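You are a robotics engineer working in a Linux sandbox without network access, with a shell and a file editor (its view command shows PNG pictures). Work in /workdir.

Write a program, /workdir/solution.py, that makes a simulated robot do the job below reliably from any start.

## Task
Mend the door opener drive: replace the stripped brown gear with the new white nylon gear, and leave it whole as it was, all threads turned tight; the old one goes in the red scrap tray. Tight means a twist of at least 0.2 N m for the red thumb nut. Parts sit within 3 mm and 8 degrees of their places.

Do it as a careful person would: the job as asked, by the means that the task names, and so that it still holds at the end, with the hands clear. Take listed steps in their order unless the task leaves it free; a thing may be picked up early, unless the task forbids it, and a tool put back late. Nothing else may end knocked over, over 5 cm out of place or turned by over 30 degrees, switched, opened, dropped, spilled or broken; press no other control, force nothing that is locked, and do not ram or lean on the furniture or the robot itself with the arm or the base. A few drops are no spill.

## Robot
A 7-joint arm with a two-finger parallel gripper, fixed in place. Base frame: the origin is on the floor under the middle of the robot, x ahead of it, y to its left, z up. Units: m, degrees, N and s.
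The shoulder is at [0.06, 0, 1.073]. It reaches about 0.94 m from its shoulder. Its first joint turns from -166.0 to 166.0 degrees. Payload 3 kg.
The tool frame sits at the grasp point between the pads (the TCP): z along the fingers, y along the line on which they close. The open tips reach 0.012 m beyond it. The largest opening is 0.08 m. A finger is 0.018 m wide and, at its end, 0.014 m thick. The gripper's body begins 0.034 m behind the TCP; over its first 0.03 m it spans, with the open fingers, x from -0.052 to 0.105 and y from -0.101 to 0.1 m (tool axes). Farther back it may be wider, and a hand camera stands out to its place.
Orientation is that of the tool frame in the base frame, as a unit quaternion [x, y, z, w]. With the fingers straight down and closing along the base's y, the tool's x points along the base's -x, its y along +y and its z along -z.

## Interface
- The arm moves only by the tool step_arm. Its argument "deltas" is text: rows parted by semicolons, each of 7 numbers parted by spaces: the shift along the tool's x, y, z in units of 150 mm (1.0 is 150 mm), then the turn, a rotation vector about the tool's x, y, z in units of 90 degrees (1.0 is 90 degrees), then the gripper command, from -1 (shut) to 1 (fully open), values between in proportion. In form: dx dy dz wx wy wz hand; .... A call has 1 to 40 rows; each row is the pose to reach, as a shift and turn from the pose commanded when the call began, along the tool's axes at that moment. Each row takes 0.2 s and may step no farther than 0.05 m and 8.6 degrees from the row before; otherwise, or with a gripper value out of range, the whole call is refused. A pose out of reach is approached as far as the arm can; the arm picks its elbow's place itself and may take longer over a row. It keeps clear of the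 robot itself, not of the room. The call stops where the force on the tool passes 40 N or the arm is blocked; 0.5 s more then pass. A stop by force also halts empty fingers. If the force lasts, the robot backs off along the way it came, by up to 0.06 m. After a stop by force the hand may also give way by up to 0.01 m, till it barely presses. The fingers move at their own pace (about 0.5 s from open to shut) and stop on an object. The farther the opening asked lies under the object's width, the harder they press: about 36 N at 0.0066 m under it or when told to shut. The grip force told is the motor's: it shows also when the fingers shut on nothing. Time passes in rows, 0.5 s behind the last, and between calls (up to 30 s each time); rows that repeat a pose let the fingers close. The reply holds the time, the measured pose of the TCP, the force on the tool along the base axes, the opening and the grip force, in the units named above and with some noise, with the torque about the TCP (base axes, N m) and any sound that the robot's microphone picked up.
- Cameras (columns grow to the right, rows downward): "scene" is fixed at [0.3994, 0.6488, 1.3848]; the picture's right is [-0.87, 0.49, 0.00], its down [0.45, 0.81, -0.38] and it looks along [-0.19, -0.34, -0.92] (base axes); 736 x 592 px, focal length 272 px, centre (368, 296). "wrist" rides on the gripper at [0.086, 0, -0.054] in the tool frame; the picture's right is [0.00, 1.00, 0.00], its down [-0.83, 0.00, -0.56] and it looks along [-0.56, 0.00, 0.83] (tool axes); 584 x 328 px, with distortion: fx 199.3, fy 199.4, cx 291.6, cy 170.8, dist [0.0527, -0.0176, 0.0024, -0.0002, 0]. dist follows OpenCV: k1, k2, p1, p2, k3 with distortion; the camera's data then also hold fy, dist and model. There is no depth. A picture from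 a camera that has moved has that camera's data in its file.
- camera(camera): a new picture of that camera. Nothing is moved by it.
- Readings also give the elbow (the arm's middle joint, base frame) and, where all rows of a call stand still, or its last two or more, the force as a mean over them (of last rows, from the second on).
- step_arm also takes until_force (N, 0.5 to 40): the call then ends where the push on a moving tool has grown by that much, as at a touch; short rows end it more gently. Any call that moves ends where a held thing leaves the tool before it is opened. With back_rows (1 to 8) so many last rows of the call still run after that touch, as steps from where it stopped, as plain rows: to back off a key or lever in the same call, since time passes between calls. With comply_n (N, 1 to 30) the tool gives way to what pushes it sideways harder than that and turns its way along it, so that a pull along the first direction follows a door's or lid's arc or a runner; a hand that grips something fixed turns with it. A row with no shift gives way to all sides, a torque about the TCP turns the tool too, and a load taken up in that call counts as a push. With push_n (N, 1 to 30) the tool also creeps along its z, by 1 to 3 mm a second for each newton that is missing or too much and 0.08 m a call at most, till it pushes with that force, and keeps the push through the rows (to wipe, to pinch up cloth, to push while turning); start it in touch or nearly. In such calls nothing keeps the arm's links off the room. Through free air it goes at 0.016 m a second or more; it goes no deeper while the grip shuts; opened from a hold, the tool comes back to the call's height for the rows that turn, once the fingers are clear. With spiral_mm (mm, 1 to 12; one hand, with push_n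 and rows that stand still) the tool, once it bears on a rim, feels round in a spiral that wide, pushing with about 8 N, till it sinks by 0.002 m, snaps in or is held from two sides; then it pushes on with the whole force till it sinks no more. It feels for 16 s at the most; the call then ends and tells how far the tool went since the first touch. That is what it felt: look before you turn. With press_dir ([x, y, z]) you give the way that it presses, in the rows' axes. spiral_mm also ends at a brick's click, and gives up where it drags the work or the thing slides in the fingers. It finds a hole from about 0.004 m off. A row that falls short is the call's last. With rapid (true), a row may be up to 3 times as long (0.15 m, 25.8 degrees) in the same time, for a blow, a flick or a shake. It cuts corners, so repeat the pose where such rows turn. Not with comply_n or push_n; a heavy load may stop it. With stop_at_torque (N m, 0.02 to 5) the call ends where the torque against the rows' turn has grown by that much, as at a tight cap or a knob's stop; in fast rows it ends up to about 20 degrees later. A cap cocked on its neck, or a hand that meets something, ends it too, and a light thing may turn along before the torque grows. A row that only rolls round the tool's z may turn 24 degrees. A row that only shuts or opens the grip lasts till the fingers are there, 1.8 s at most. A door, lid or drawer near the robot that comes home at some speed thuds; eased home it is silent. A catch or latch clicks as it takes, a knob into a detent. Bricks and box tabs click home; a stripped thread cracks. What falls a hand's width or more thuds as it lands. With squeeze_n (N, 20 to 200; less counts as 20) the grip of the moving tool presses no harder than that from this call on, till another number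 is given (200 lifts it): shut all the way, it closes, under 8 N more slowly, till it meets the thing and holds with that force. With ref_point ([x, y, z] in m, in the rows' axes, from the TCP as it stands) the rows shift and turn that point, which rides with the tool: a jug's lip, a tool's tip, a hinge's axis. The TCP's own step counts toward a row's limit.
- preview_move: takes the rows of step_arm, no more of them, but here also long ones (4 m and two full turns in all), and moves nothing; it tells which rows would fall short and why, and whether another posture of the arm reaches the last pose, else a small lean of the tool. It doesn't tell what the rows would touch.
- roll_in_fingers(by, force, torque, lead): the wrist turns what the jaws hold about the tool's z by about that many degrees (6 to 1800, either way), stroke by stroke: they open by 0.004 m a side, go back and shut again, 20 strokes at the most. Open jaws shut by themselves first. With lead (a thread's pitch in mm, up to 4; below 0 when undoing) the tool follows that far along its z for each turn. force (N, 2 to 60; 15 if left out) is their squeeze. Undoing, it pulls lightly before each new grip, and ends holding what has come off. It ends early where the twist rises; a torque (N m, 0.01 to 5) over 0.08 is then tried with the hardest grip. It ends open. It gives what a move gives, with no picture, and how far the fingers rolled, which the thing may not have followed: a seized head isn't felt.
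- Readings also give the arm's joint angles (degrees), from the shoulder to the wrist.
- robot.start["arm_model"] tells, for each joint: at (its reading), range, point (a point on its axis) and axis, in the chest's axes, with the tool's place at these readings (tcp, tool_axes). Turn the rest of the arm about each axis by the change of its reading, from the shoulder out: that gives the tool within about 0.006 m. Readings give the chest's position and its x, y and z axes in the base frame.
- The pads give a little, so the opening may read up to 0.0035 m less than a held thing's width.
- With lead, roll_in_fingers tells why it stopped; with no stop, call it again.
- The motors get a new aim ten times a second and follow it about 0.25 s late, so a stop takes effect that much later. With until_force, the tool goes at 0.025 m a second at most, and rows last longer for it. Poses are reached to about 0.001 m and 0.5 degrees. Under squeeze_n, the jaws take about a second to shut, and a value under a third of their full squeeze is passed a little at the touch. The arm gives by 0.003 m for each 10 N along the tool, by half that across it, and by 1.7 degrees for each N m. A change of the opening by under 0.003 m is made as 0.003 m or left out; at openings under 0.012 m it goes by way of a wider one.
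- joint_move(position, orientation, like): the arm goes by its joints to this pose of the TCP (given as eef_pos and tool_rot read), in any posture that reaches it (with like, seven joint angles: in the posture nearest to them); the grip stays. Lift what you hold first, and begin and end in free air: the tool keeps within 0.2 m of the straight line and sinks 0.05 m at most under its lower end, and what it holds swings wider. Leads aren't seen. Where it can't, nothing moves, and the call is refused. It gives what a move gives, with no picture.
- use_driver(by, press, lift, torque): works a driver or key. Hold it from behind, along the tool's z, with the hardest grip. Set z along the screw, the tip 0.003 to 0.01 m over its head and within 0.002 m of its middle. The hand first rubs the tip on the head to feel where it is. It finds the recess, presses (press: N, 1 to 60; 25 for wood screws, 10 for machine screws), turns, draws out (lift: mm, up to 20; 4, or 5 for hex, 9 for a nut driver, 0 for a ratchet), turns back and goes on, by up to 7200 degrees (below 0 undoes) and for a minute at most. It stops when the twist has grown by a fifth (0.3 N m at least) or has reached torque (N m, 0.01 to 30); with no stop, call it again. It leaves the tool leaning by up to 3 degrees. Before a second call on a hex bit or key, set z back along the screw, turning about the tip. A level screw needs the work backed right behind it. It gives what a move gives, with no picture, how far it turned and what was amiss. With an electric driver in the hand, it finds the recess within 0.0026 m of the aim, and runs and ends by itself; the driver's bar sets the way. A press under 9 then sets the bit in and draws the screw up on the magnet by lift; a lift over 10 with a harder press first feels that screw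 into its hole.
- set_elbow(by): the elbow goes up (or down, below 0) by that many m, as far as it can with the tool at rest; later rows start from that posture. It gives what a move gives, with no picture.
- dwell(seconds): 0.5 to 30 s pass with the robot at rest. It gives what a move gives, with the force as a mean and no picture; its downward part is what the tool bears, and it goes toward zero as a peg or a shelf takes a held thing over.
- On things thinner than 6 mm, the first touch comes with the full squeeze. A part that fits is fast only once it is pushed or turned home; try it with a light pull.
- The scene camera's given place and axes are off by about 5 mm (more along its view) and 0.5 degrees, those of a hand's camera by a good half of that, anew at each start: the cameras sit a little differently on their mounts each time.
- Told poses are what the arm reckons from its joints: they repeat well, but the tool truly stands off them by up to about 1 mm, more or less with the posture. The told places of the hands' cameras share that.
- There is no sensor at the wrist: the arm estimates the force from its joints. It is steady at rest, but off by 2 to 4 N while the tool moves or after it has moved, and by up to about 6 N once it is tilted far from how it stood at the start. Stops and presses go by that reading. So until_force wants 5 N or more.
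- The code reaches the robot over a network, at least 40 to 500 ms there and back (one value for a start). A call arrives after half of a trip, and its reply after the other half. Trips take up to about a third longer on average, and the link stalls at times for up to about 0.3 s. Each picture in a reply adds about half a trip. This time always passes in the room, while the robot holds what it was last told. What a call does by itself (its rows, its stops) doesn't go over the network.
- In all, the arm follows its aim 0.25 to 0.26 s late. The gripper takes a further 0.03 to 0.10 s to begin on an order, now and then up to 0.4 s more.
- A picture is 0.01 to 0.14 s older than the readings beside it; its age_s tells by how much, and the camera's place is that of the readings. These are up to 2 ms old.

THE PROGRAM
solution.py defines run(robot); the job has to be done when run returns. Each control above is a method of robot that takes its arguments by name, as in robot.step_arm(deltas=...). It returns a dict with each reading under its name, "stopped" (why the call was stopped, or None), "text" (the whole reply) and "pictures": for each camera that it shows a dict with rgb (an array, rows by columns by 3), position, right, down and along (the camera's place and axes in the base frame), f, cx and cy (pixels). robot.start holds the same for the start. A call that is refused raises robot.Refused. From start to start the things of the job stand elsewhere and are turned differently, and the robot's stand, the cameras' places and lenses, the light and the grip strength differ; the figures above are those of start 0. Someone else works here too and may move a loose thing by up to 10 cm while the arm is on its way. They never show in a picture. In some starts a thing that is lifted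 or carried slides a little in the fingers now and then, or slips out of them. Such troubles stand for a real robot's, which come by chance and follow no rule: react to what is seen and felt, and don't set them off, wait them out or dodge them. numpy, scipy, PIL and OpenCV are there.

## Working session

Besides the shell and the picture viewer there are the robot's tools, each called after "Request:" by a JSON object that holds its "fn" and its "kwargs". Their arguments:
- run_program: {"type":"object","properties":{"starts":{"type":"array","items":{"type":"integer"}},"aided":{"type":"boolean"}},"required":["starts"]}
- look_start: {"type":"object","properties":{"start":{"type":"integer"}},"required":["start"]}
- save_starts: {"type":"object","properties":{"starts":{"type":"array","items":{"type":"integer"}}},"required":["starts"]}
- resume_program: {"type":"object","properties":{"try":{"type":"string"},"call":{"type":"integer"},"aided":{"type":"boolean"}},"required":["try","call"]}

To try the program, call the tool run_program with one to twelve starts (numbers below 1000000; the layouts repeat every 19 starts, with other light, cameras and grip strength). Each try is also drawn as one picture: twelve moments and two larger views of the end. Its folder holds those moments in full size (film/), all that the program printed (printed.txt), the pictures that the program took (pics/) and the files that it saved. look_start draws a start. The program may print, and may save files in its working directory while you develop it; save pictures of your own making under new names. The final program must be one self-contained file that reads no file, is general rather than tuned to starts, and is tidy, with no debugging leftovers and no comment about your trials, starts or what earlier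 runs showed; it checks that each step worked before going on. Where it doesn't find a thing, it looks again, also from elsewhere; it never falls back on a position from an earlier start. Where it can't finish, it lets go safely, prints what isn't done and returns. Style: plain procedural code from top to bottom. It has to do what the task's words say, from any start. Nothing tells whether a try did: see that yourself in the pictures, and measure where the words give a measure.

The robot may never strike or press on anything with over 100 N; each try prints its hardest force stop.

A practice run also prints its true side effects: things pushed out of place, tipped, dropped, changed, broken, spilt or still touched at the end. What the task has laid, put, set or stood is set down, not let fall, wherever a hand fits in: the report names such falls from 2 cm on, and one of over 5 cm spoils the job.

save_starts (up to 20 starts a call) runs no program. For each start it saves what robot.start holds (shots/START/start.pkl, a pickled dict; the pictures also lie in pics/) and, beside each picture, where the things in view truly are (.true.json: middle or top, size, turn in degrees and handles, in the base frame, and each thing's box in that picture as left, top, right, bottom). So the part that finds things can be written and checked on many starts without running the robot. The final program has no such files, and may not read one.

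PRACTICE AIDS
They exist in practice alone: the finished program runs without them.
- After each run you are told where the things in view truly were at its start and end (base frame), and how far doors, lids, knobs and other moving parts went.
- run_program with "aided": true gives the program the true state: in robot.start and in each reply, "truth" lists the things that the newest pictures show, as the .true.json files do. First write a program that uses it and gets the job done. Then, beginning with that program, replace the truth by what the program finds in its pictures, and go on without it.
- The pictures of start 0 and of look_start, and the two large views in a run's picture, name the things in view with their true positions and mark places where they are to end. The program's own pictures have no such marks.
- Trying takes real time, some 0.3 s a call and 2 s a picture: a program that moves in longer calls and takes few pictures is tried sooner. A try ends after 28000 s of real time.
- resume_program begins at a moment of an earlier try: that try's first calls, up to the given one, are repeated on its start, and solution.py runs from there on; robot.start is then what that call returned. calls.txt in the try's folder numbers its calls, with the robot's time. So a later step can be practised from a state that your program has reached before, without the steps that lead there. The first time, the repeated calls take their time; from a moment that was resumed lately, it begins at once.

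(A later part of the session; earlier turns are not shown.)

View /workdir/pics/m0.png

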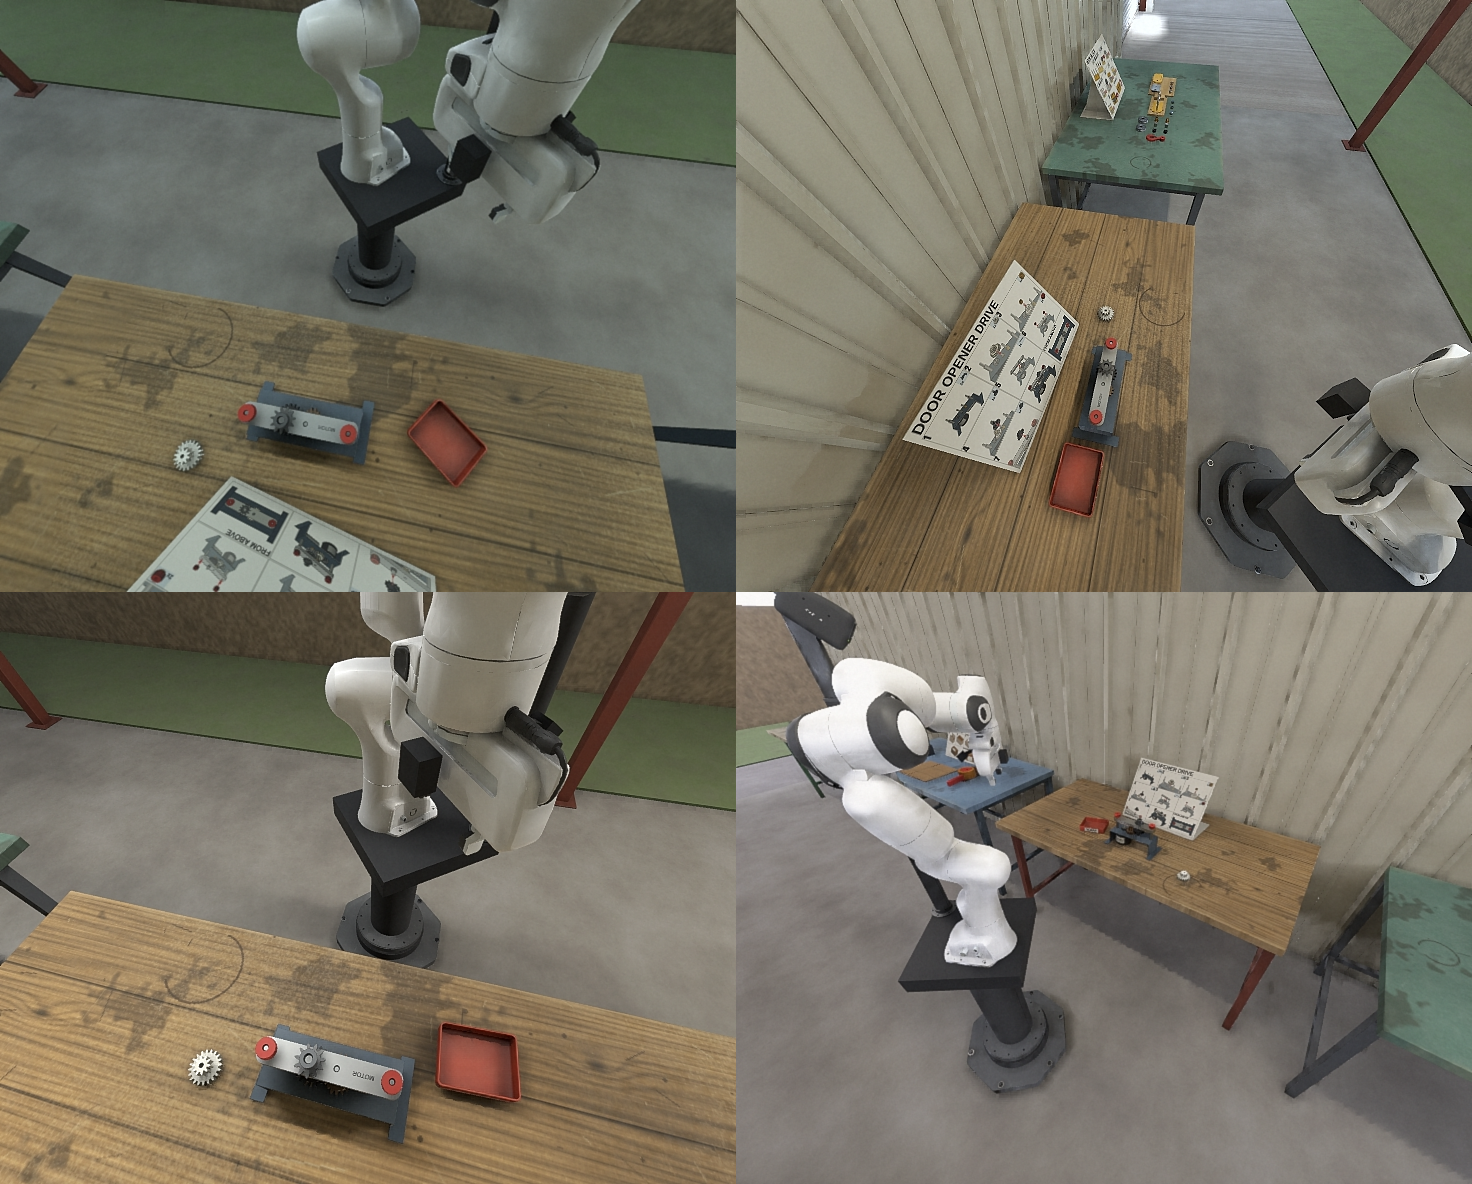

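View /workdir/pics/m1.png

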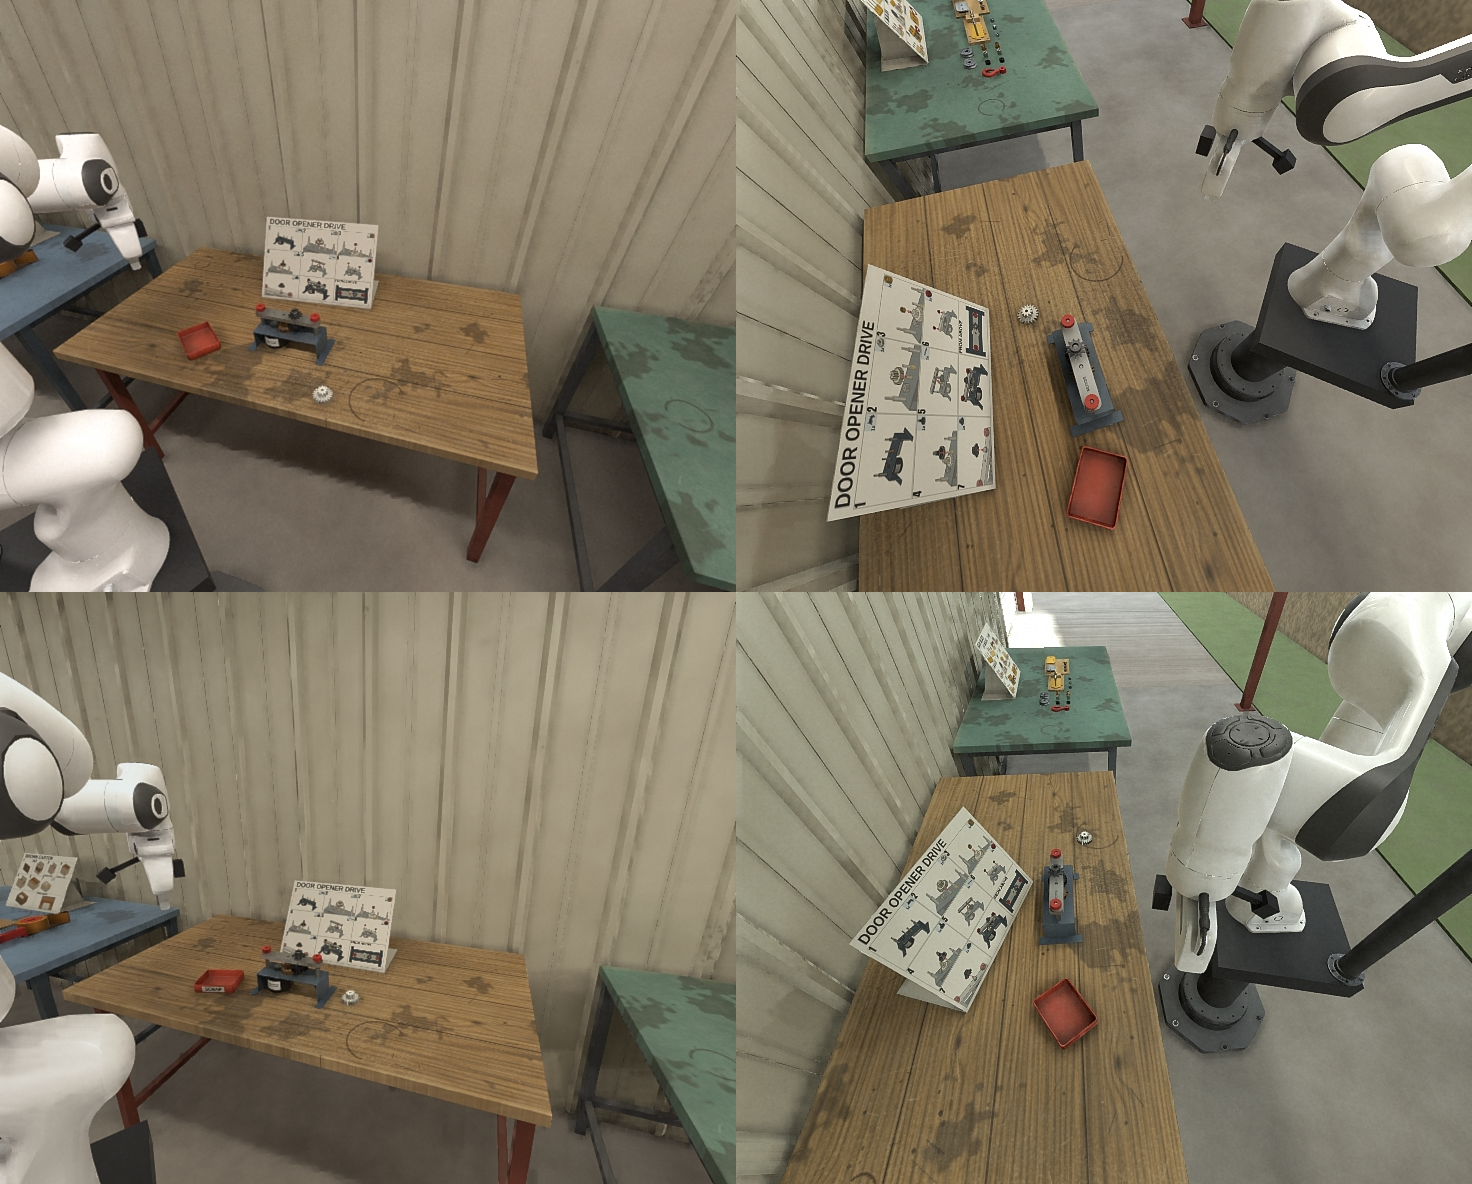

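View /workdir/pics/m2.png

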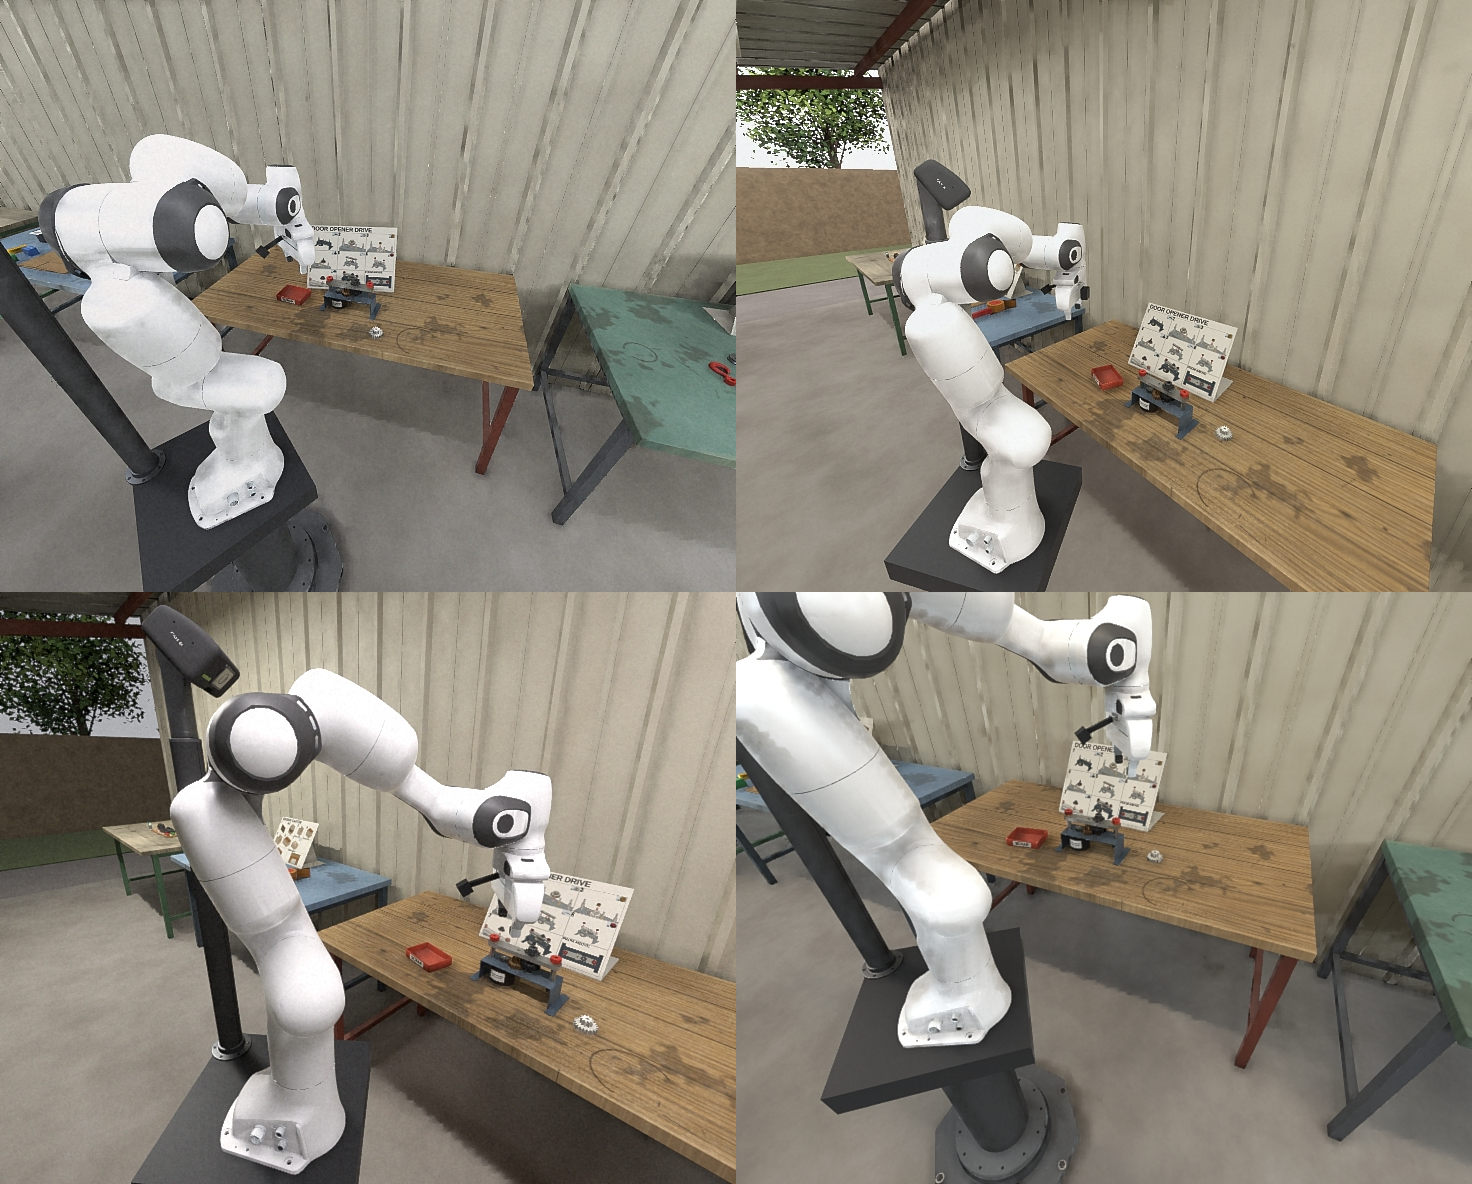

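View /workdir/pics/m3.png

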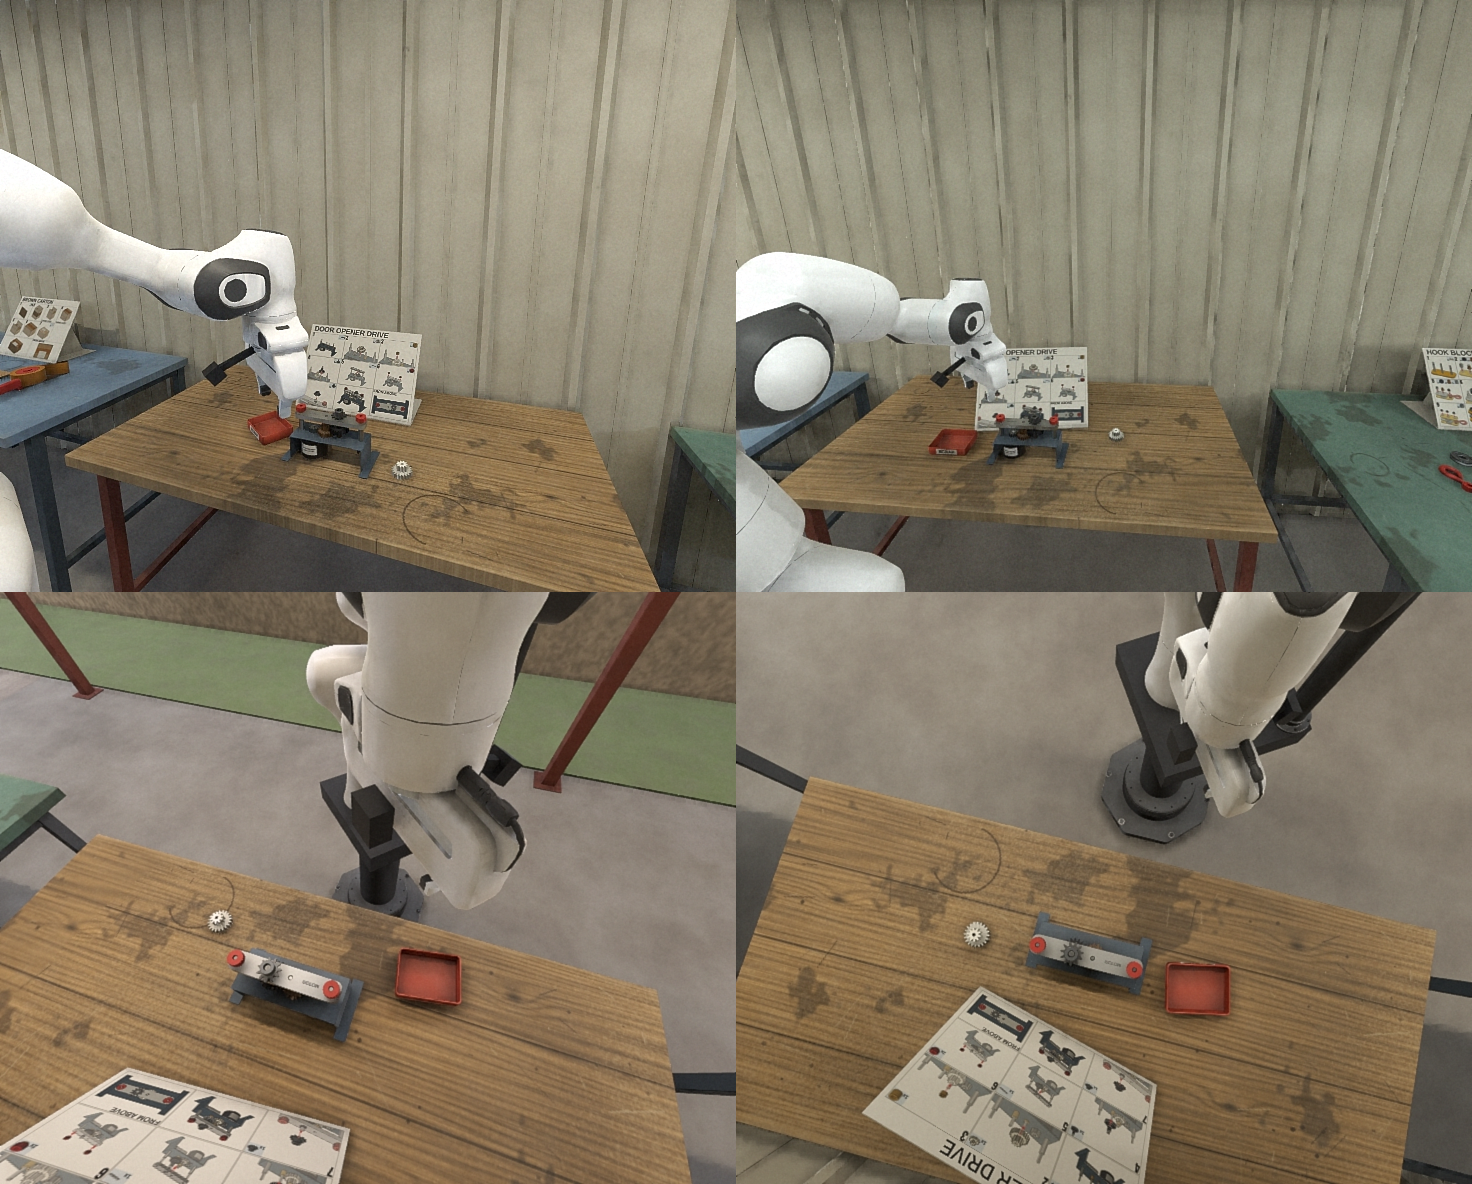

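```bash
cd /workdir; python3 -c "
import json
for s in (2,13):
    t=json.load(open(f'shots/{s}/pics/000_scene.true.json'))
    for x in t['things']: print(x)
"
```

```text
{'name': 'white nylon gear', 'centre': [0.61, 0.45, 0.754], 'size': [0.054, 0.054, 0.028], 'yaw': -168.0, 'tilt': 0, 'foot_top_z': [0.74, 0.768], 'box': [188, 457, 224, 494]}
{'name': 'output gear', 'centre': [0.438, 0.538, 0.854], 'size': [0.054, 0.054, 0.054], 'yaw': -38.0, 'tilt': 0, 'foot_top_z': [0.827, 0.881], 'box': [296, 453, 327, 495]}
{'name': 'gear bridge', 'centre': [0.417, 0.554, 0.858], 'size': [0.208, 0.036, 0.012], 'yaw': -38.0, 'tilt': 0, 'foot_top_z': [0.852, 0.864], 'box': [256, 444, 403, 508]}
{'name': 'red thumb nut', 'centre': [0.347, 0.608, 0.873], 'size': [0.028, 0.028, 0.018], 'yaw': -38.0, 'tilt': 0, 'foot_top_z': [0.864, 0.882], 'box': [381, 478, 403, 503]}
{'name': 'red thumb nut', 'centre': [0.488, 0.499, 0.873], 'size': [0.028, 0.028, 0.018], 'yaw': -38.0, 'tilt': 0, 'foot_top_z': [0.864, 0.882], 'box': [255, 445, 278, 468]}
{'name': 'drive sprocket', 'centre': [0.438, 0.538, 0.879], 'size': [0.043, 0.043, 0.018], 'yaw': -38.0, 'tilt': 0, 'foot_top_z': [0.87, 0.888], 'box': [294, 451, 326, 487]}
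{'name': 'stripped brown gear', 'centre': [0.408, 0.561, 0.826], 'size': [0.054, 0.054, 0.028], 'yaw': -38.0, 'tilt': 0, 'foot_top_z': [0.812, 0.84], 'box': [324, 461, 348, 503]}
{'name': 'scrap tray', 'top': [0.19, 0.629, 0.744], 'size': [0.124, 0.094], 'yaw': -35.0}
{'name': 'motor pinion', 'centre': [0.378, 0.584, 0.819], 'moves': 'turns', 'axis': [0.0, 0.0, 1.0], 'pivot': [0.378, 0.584, 0.81], 'now': 0.0, 'shut_open': [0.0, 360.0]}
{'name': 'door opener drive', 'centre': [0.417, 0.554, 0.809], 'size': [0.252, 0.12, 0.138], 'yaw': -38.0, 'tilt': 0, 'foot_top_z': [0.74, 0.878], 'box': [250, 432, 415, 552]}
{'name': 'red scrap tray', 'centre': [0.19, 0.629, 0.755], 'size': [0.13, 0.1, 0.03], 'yaw': -35.0, 'tilt': 0, 'foot_top_z': [0.74, 0.77], 'box': [435, 430, 521, 511]}
{'name': 'white nylon gear', 'centre': [0.906, 0.138, 0.754], 'size': [0.054, 0.054, 0.028], 'yaw': -31.0, 'tilt': 0, 'foot_top_z': [0.74, 0.768], 'box': [373, 428, 388, 442]}
{'name': 'output gear', 'centre': [0.667, 0.292, 0.854], 'size': [0.054, 0.054, 0.054], 'yaw': -56.0, 'tilt': 0, 'foot_top_z': [0.827, 0.881], 'box': [291, 423, 308, 438]}
{'name': 'gear bridge', 'centre': [0.652, 0.313, 0.858], 'size': [0.208, 0.036, 0.012], 'yaw': -56.0, 'tilt': 0, 'foot_top_z': [0.852, 0.864], 'box': [259, 418, 323, 430]}
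{'name': 'red thumb nut', 'centre': [0.602, 0.387, 0.873], 'size': [0.028, 0.028, 0.018], 'yaw': -56.0, 'tilt': 0, 'foot_top_z': [0.864, 0.882], 'box': [260, 414, 269, 423]}
{'name': 'red thumb nut', 'centre': [0.702, 0.24, 0.873], 'size': [0.028, 0.028, 0.018], 'yaw': -56.0, 'tilt': 0, 'foot_top_z': [0.864, 0.882], 'box': [313, 416, 322, 425]}
{'name': 'drive sprocket', 'centre': [0.667, 0.291, 0.879], 'size': [0.043, 0.043, 0.018], 'yaw': -56.0, 'tilt': 0, 'foot_top_z': [0.87, 0.888], 'box': [292, 414, 305, 425]}
{'name': 'stripped brown gear', 'centre': [0.645, 0.323, 0.826], 'size': [0.054, 0.054, 0.028], 'yaw': -56.0, 'tilt': 0, 'foot_top_z': [0.812, 0.84], 'box': [280, 429, 296, 441]}
{'name': 'scrap tray', 'top': [0.515, 0.551, 0.744], 'size': [0.124, 0.094], 'yaw': -54.0}
{'name': 'motor pinion', 'centre': [0.624, 0.354, 0.819], 'moves': 'turns', 'axis': [0.0, 0.0, 1.0], 'pivot': [0.624, 0.354, 0.81], 'now': 0.0, 'shut_open': [0.0, 360.0], 'box': [273, 429, 282, 438]}
{'name': 'door opener drive', 'centre': [0.652, 0.313, 0.809], 'size': [0.252, 0.12, 0.138], 'yaw': -56.0, 'tilt': 0, 'foot_top_z': [0.74, 0.878], 'box': [250, 419, 333, 469]}
```

```bash
mkdir -p /workdir/dev; cd /workdir; cat > dev/lib0.py <<'EOF'
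import numpy as np, cv2, pickle
from scipy.spatial.transform import Rotation as Rot

S = {}
def note(r):
    if 'eef_pos' in r:
        S['r'] = r
        S['p'] = np.array(r['eef_pos'], float)
        S['R'] = Rot.from_quat(r['tool_rot']).as_matrix()
    return r

def down(yaw):
    # tool x points along yaw (deg)
    a = np.radians(yaw)
    x = np.array([np.cos(a), np.sin(a), 0]); z = np.array([0, 0, -1.0])
    return np.column_stack([x, np.cross(z, x), z])

def move(robot, p, R=None, hand=None, step=0.04, turn=8.0, hold=0, **kw):
    if hand is not None: S['hand'] = hand
    p = np.array(p, float)
    R = S['R'] if R is None else R
    while True:
        d = S['R'].T @ (p - S['p'])
        w = Rot.from_matrix(S['R'].T @ R).as_rotvec(degrees=True)
        n = max(1, int(np.ceil(max(np.linalg.norm(d) / step, np.linalg.norm(w) / turn))))
        m = min(n, 40 - hold)
        fr = [(i + 1) / n for i in range(m)] + [m / n] * hold
        rows = '; '.join(' '.join('%.5f' % v for v in [*(d * f / 0.15), *(w * f / 90), S['hand']]) for f in fr)
        r = note(robot.step_arm(deltas=rows, **kw))
        if r['stopped'] or m == n:
            return r

def cam_pose(eye, target):
    # tool pose that puts wrist camera at eye looking at target
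    eye = np.array(eye, float)
    a = np.array(target) - eye; a /= np.linalg.norm(a)
    right = np.cross(a, [0, 0, 1.0]); right /= np.linalg.norm(right)
    dn = np.cross(a, right)
    C = np.column_stack([right, dn, a])
    al = np.array([-0.56, 0, 0.83]); al /= np.linalg.norm(al)
    rt = np.array([0, 1.0, 0]); Ct = np.column_stack([rt, np.cross(al, rt), al])
    R = C @ Ct.T
    return eye - R @ np.array([0.086, 0, -0.054]), R

def thing(r, name):
    return [t for t in r['truth'] if t['name'] == name] if isinstance(r['truth'], list) else r['truth']
EOF
cat dev/lib0.py > solution.py; cat >> solution.py <<'EOF'
def run(robot):
    note(robot.start); S['hand'] = 1
    print(robot.start['truth'])
    c = np.array([0.514, 0.599, 0]); yaw = -40
    u = np.array([np.cos(np.radians(yaw)), np.sin(np.radians(yaw)), 0]); v = np.array([-u[1], u[0], 0]); z = np.array([0, 0, 1.])
    R = down(yaw - 90)
    r = move(robot, c - 0.05 * v + 1.05 * z, R)
    print(r['text']); print(r.keys())
    r = robot.camera(camera='wrist'); print(r['text']); print(r.keys())
    r = move(robot, c + 0.92 * z, R)
    r = robot.camera(camera='wrist')
    r = move(robot, c - 0.08 * v + 0.92 * z, R)
    for eye, tgt in [(c - 0.17 * v + 0.90 * z, c + 0.83 * z)]:
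        p, R = cam_pose(eye, tgt)
        print(p)
        r = move(robot, p, R); print(r['text'])
        r = robot.camera(camera='wrist')
    r = move(robot, S['p'] + 0.15 * z)
    for eye, tgt in [(c - 0.0 * v + 1.05 * z, c + 0.25 * v + 0.9 * z)]:
        p, R = cam_pose(eye, tgt)
        print(p)
        r = move(robot, p, R); print(r['text'])
        r = robot.camera(camera='wrist')
    r = robot.camera(camera='scene')
EOF
```

```text
(no output)
```

Request:
{"fn": "run_program", "kwargs": {"starts": [0], "aided": true}}

```text
start 0: the program ran to its end; ended at 18 s after 11 calls; force stops 0; side effects: none; picture: runs/002_start0/film.png
truly, at the start (base frame, m): white nylon gear middle [0.76, 0.534, 0.754], turned -2.0 degrees; output gear middle [0.534, 0.582, 0.854], turned -40.0 degrees; gear bridge middle [0.514, 0.599, 0.858], turned -40.0 degrees; red thumb nut middle [0.445, 0.656, 0.873], turned -40.0 degrees; red thumb nut middle [0.582, 0.542, 0.873], turned -40.0 degrees; drive sprocket middle [0.534, 0.582, 0.879], turned -40.0 degrees; stripped brown gear middle [0.505, 0.606, 0.826], turned -40.0 degrees; scrap tray top [0.287, 0.767, 0.744], turned -76.0 degrees
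truly, at the end (base frame, m): white nylon gear middle [0.76, 0.534, 0.754], turned -2.0 degrees; gear bridge middle [0.514, 0.599, 0.858], turned -40.0 degrees; red thumb nut middle [0.445, 0.656, 0.873], turned -40.0 degrees; scrap tray top [0.287, 0.767, 0.744], turned -76.0 degrees; door opener drive middle [0.514, 0.599, 0.809], turned -40.0 degrees; leaflet middle [0.636, 0.836, 0.873], turned -50.0 degrees; red scrap tray middle [0.287, 0.767, 0.755], turned -76.0 degrees
truly, parts that move: motor pinion turns from 0 (shut) to 360 (open) degrees: 0 at the start, 0 to 0 on the way, 0 at the end
: [0.827, 0.881]}, {'name': 'gear bridge', 'centre': [0.514, 0.599, 0.858], 'size': [0.208, 0.036, 0.012], 'yaw': -40.0, 'tilt': 0, 'foot_top_z': [0.852, 0.864]}, {'name': 'red thumb nut', 'centre': [0.445, 0.656, 0.873], 'size': [0.028, 0.028, 0.018], 'yaw': -40.0, 'tilt': 0, 'foot_top_z': [0.864, 0.882]}, {'name': 'red thumb nut', 'centre': [0.582, 0.542, 0.873], 'size': [0.028, 0.028, 0.018], 'yaw': -40.0, 'tilt': 0, 'foot_top_z': [0.864, 0.882]}, {'name': 'drive sprocket', 'centre': [0.534, 0.582, 0.879], 'size': [0.043, 0.043, 0.018], 'yaw': -40.0, 'tilt': 0, 'foot_top_z': [0.87, 0.888]}, {'name': 'stripped brown gear', 'centre': [0.505, 0.606, 0.826], 'size': [0.054, 0.054, 0.028], 'yaw': -40.0, 'tilt': 0, 'foot_top_z': [0.812, 0.84]}, {'name': 'scrap tray', 'top': [0.287, 0.767, 0.744], 'size': [0.124, 0.094], 'yaw': -76.0}]
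t: 2.8
eef_pos: [0.4815, 0.5608, 1.049]
tool_rot: [-0.423, 0.906, 0.0, -0.001]
ft_force: [-0.3, 2.5, 0.4]
torque: [-0.26, -0.05, -0.03]
opening: 0.0801
grasp_force: 0.0
joint angles: [57.8, 29.0, -6.2, 81.1, 3.4, 70.1, 1.1]
elbow: [0.1869, 0.186, 1.31]
joints allow a turn about the tool's z of: [130.0, -220.0]
chest position: [-0.0002, 0.0, 1.0728]
chest axes: [[1.0, 0.0, 0.0001], [0.0, 1.0, 0.0], [-0.0001, 0.0, 1.0]]
dict_keys(['stopped', 'text', 't', 'eef_pos', 'tool_rot', 'ft_force', 'torque', 'opening', 'grasp_force', 'joint angles', 'elbow', "joints allow a turn about the tool's z of", 'chest position', 'chest axes', 'truth', 'pictures'])
taken
dict_keys(['stopped', 'text', 'taken', 'truth', 'pictures'])
[0.44986574 0.52256776 0.82664826]
t: 12.6
eef_pos: [0.4501, 0.5229, 0.8279]
tool_rot: [0.575, 0.269, 0.701, -0.326]
ft_force: [-1.2, 0.1, -2.0]
torque: [0.12, -0.46, 0.12]
opening: 0.0801
grasp_force: 0.1
joint angles: [5.7, 61.3, 41.3, 123.1, 156.0, 84.4, -31.6]
elbow: [0.3601, 0.0841, 1.1698]
joints allow a turn about the tool's z of: [170.0, -180.0]
chest position: [-0.0001, 0.0, 1.0728]
chest axes: [[1.0, 0.0, 0.0], [0.0, 1.0, 0.0], [0.0, 0.0, 1.0]]
[0.55159682 0.64380615 0.96698863]
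t: 16.7
eef_pos: [0.5518, 0.6455, 0.9687]
tool_rot: [0.619, 0.292, 0.661, -0.307]
ft_force: [-0.7, 0.7, -2.8]
torque: [0.22, -0.58, -0.02]
opening: 0.0801
grasp_force: 0.1
joint angles: [-1.5, 79.7, 72.3, 92.2, 163.6, 42.6, -58.9]
elbow: [0.3769, 0.0698, 1.1051]
joints allow a turn about the tool's z of: [190.0, -150.0]
chest position: [-0.0, 0.0, 1.0728]
chest axes: [[1.0, -0.0001, -0.0001], [0.0001, 1.0, -0.0001], [0.0001, 0.0001, 1.0]]
```

```bash
cd /workdir; ls -R runs/002_start0; cat runs/002_start0/calls.txt | cut -c1-200; cat > dev/mont.py <<'EOF'
import sys, cv2, numpy as np
# usage: mont.py out scale cols files...
out, sc, cols = sys.argv[1], float(sys.argv[2]), int(sys.argv[3])
ims = []
for f in sys.argv[4:]:
    i = cv2.resize(cv2.imread(f), None, fx=sc, fy=sc, interpolation=cv2.INTER_CUBIC if sc > 1 else cv2.INTER_AREA)
    cv2.putText(i, f.split('/')[-1][:-4], (4, 14), 0, 0.45, (0, 255, 255), 1)
    ims.append(i)
h = max(i.shape[0] for i in ims); w = max(i.shape[1] for i in ims)
ims = [cv2.copyMakeBorder(i, 0, h - i.shape[0], 0, w - i.shape[1], 0) for i in ims]
while len(ims) % cols: ims.append(np.zeros_like(ims[0]))
cv2.imwrite(out, np.vstack([np.hstack(ims[k:k + cols]) for k in range(0, len(ims), cols)]))
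EOF
python3 dev/mont.py pics/a.png 1.5 2 runs/002_start0/pics/*wrist.png
```

```text
runs/002_start0:
calls.txt
film
film.png
pics
printed.txt
solution.py

runs/002_start0/film:
00_0s.png
01_0s.png
02_5s.png
03_5s.png
04_5s.png
05_13s.png
06_13s.png
07_18s.png
08_18s.png
09_18s.png
10_18s.png
11_18s.png

runs/002_start0/pics:
000_scene.json
000_scene.png
000_wrist.json
000_wrist.png
002_wrist.json
002_wrist.png
005_wrist.json
005_wrist.png
009_wrist.json
009_wrist.png
012_wrist.json
012_wrist.png
013_scene.json
013_scene.png
1 2.8 s step_arm
2 3.1 s camera
3 5.0 s step_arm
4 5.4 s camera
5 7.1 s step_arm
6 12.6 s step_arm
7 13.0 s camera
8 14.9 s step_arm
9 16.7 s step_arm
10 17.1 s camera
11 17.9 s camera
```

View /workdir/pics/a.png

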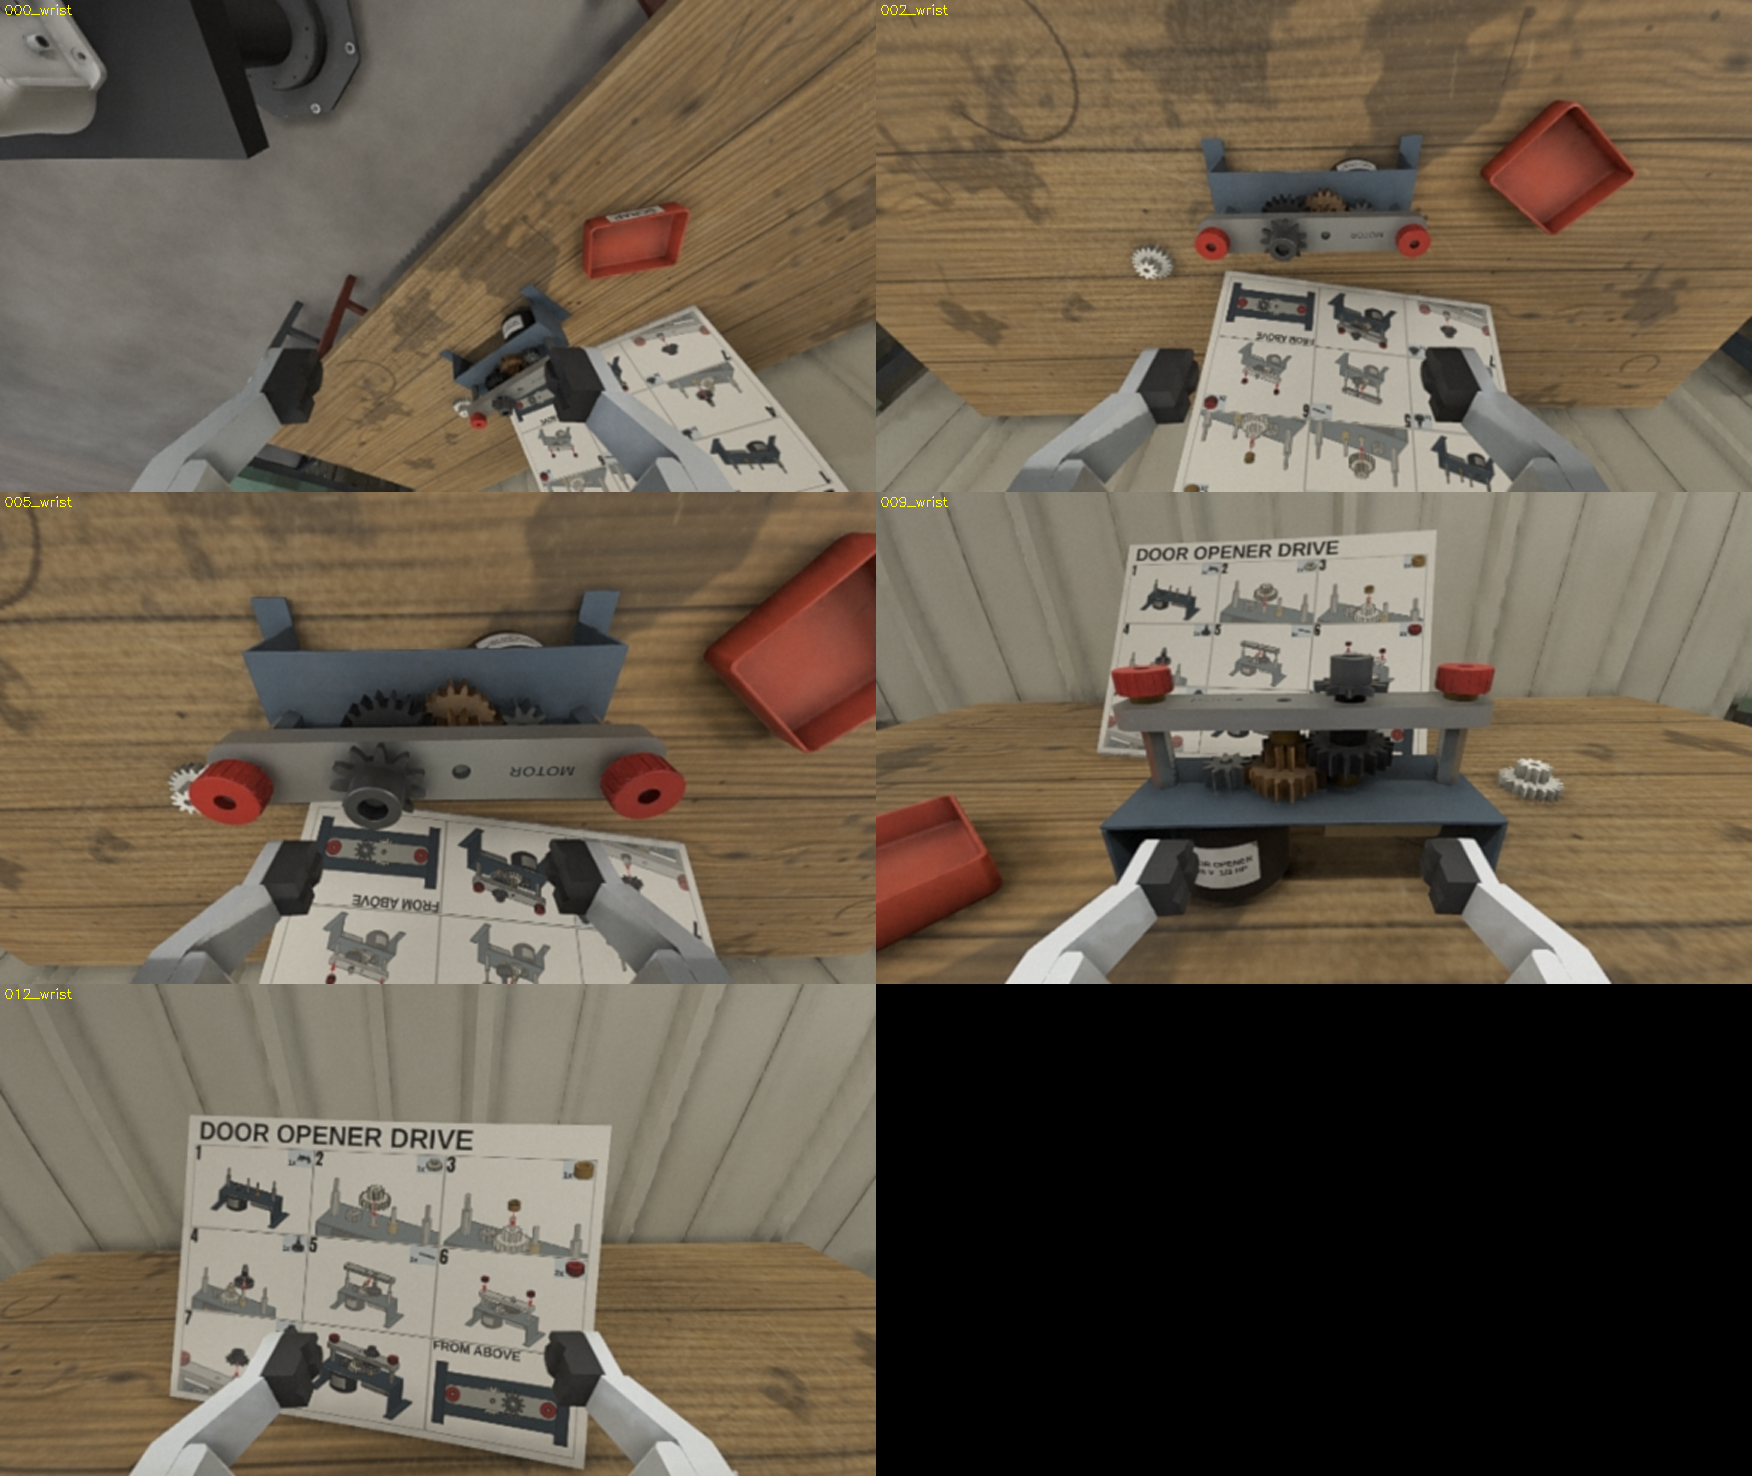

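```bash
cd /workdir; cat dev/lib0.py > solution.py; cat >> solution.py <<'EOF'
def run(robot):
    note(robot.start); S['hand'] = 1
    if 'p' not in S: note(robot.dwell(seconds=0.5))
    c = np.array([0.514, 0.599, 0]); yaw = -40
    u = np.array([np.cos(np.radians(yaw)), np.sin(np.radians(yaw)), 0]); v = np.array([-u[1], u[0], 0]); z = np.array([0, 0, 1.])
    L = np.array([0.636, 0.836, 0.873]); a = np.radians(-50)
    lu = np.array([np.cos(a), np.sin(a), 0]); lv = np.array([-lu[1], lu[0], 0])
    r = robot.camera(camera='wrist')
    print([t for t in r['truth'] if t['name'] == 'leaflet'])
    for du, dz, dv in [(-0.06, 0.05, -0.01), (0.07, 0.05, -0.01), (-0.07, -0.03, -0.04)]:
        tgt = L + du * lu + dz * z + dv * lv
        eye = tgt - 0.12 * lv + 0.11 * z
        p, R = cam_pose(eye, tgt)
        print(p)
        r = move(robot, p, R); print(r['stopped'], r['eef_pos'])
        r = robot.camera(camera='wrist')
EOF
```

```text
(no output)
```

Request:
{"fn": "resume_program", "kwargs": {"try": "runs/002_start0", "call": 9, "aided": true}}

```text
start 0: the program ran to its end; ended at 23 s after 7 calls; force stops 0; side effects: none; picture: runs/003_start0/film.png
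truly, at the start (base frame, m): white nylon gear middle [0.76, 0.534, 0.754], turned -2.0 degrees; output gear middle [0.534, 0.582, 0.854], turned -40.0 degrees; gear bridge middle [0.514, 0.599, 0.858], turned -40.0 degrees; red thumb nut middle [0.445, 0.656, 0.873], turned -40.0 degrees; red thumb nut middle [0.582, 0.542, 0.873], turned -40.0 degrees; drive sprocket middle [0.534, 0.582, 0.879], turned -40.0 degrees; stripped brown gear middle [0.505, 0.606, 0.826], turned -40.0 degrees; scrap tray top [0.287, 0.767, 0.744], turned -76.0 degrees
truly, at the end (base frame, m): white nylon gear middle [0.76, 0.534, 0.754], turned -2.0 degrees; output gear middle [0.534, 0.582, 0.854], turned -40.0 degrees; gear bridge middle [0.514, 0.599, 0.858], turned -40.0 degrees; red thumb nut middle [0.582, 0.542, 0.873], turned -40.0 degrees; scrap tray top [0.287, 0.767, 0.744], turned -76.0 degrees; leaflet middle [0.636, 0.836, 0.873], turned -50.0 degrees; door opener drive middle [0.514, 0.599, 0.809], turned -40.0 degrees; red scrap tray middle [0.287, 0.767, 0.755], turned -76.0 degrees
truly, parts that move: motor pinion turns from 0 (shut) to 360 (open) degrees: 0 at the start, 0 to 0 on the way, 0 at the end
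[{'name': 'leaflet', 'centre': [0.636, 0.836, 0.873], 'size': [0.42, 0.193, 0.265], 'yaw': -50.0, 'tilt': 0, 'foot_top_z': [0.74, 1.005]}]
[0.52901766 0.82455559 0.93996083]
None [0.5455, 0.6922, 0.9597]
[0.61258005 0.72496982 0.93996083]
None [0.5551, 0.6944, 0.956]
[0.49960845 0.81293241 0.85996083]
None [0.5445, 0.7169, 0.9351]
```

```bash
cd /workdir; ls runs/003_start0/pics; cat > dev/crop.py <<'EOF'
import sys, cv2, numpy as np
# usage: crop.py out scale cols file:x0,y0,x1,y1[:gamma] ...
out, sc, cols = sys.argv[1], float(sys.argv[2]), int(sys.argv[3])
ims = []
for a in sys.argv[4:]:
    f, b, *g = a.split(':')
    x0, y0, x1, y1 = map(int, b.split(','))
    i = cv2.imread(f)[y0:y1, x0:x1]
    if g: i = (255 * (i / 255.) ** float(g[0])).astype(np.uint8)
    i = cv2.resize(i, None, fx=sc, fy=sc, interpolation=cv2.INTER_CUBIC)
    cv2.putText(i, f.split('/')[-1][:-4], (4, 14), 0, 0.45, (0, 255, 255), 1)
    ims.append(i)
h = max(i.shape[0] for i in ims); w = max(i.shape[1] for i in ims)
ims = [cv2.copyMakeBorder(i, 0, h - i.shape[0], 0, w - i.shape[1], 0) for i in ims]
while len(ims) % cols: ims.append(np.zeros_like(ims[0]))
cv2.imwrite(out, np.vstack([np.hstack(ims[k:k + cols]) for k in range(0, len(ims), cols)]))
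EOF
python3 dev/crop.py pics/a.png 4 1 runs/002_start0/pics/009_wrist.png:140,90,470,240:0.6 runs/002_start0/pics/005_wrist.png:110,90,470,240:0.6;  python3 dev/mont.py pics/b.png 2.5 1 runs/003_start0/pics/006_wrist.png
```

```text
013_wrist.json
013_wrist.png
016_wrist.json
016_wrist.png
018_wrist.json
018_wrist.png
020_wrist.json
020_wrist.png[ WARN:0@0.009] global loadsave.cpp:275 findDecoder imread_('runs/003_start0/pics/006_wrist.png'): can't open/read file: check file path/integrity
Traceback (most recent call last):
  File "/workdir/dev/mont.py", line 6, in <module>
    i = cv2.resize(cv2.imread(f), None, fx=sc, fy=sc, interpolation=cv2.INTER_CUBIC if sc > 1 else cv2.INTER_AREA)
cv2.error: OpenCV(4.12.0) /io/opencv/modules/imgproc/src/resize.cpp:4208: error: (-215:Assertion failed) !ssize.empty() in function 'resize'
```

View /workdir/pics/a.png

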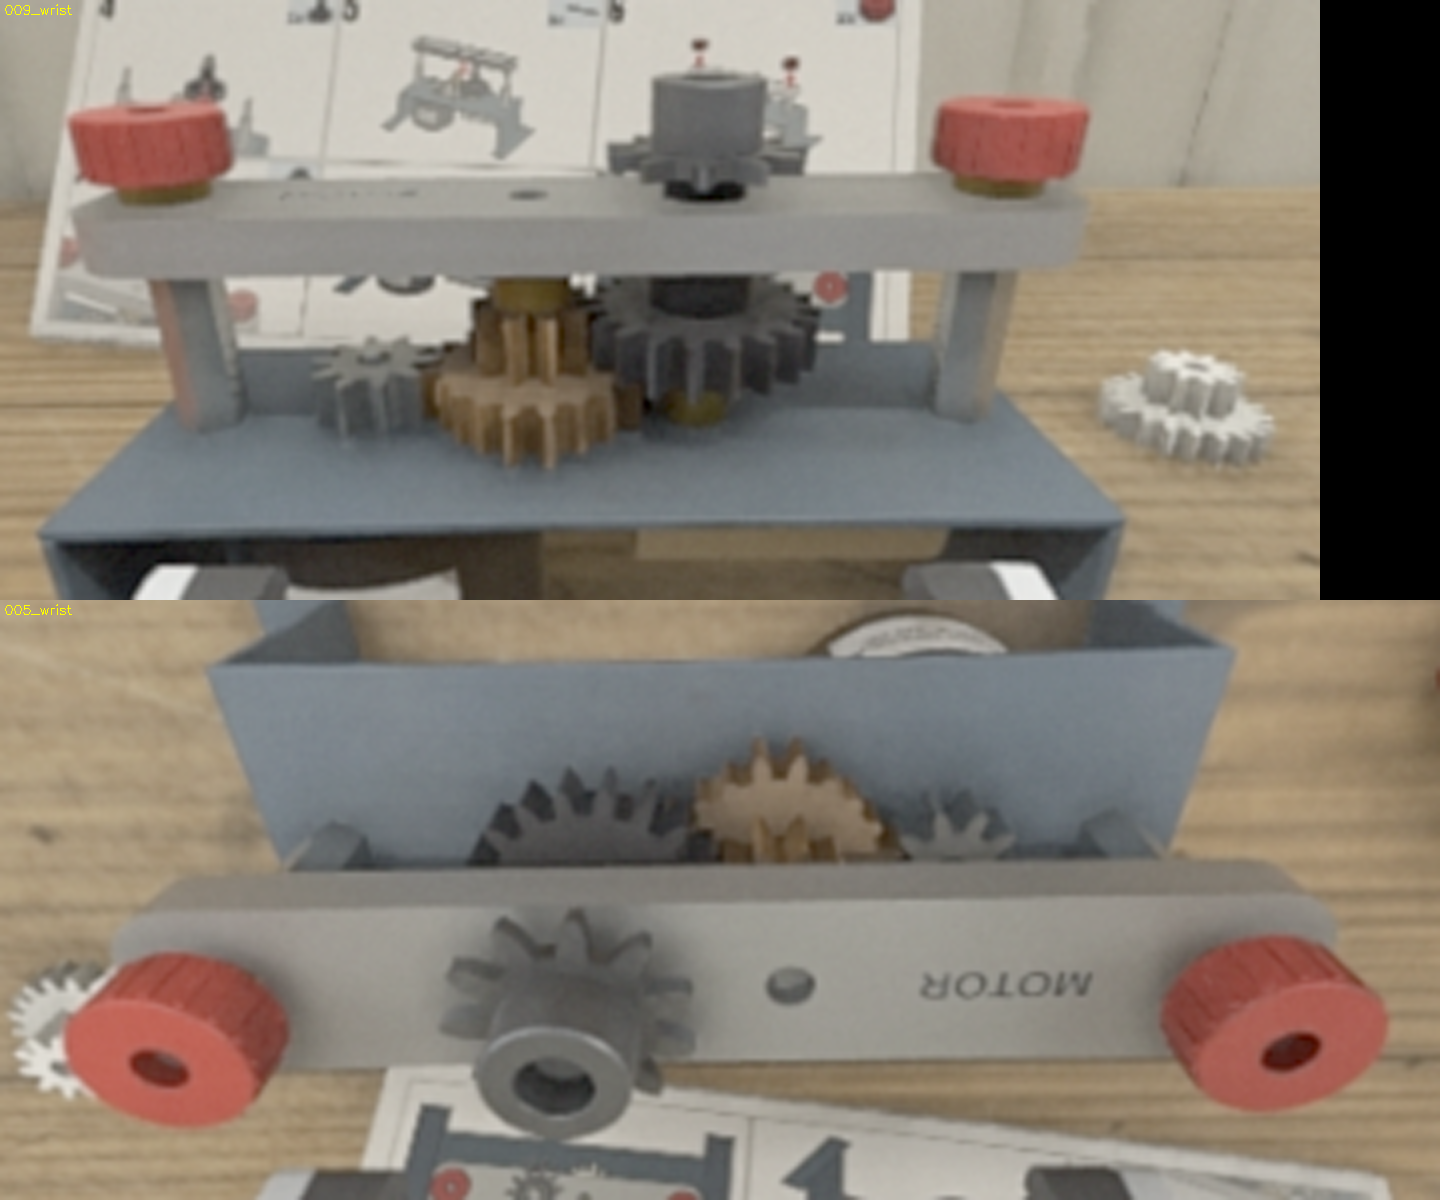

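```bash
cd /workdir; python3 dev/crop.py pics/b.png 3 1 runs/003_start0/pics/016_wrist.png:60,30,540,328 runs/003_start0/pics/020_wrist.png:60,30,540,328
```

```text
(no output)
```

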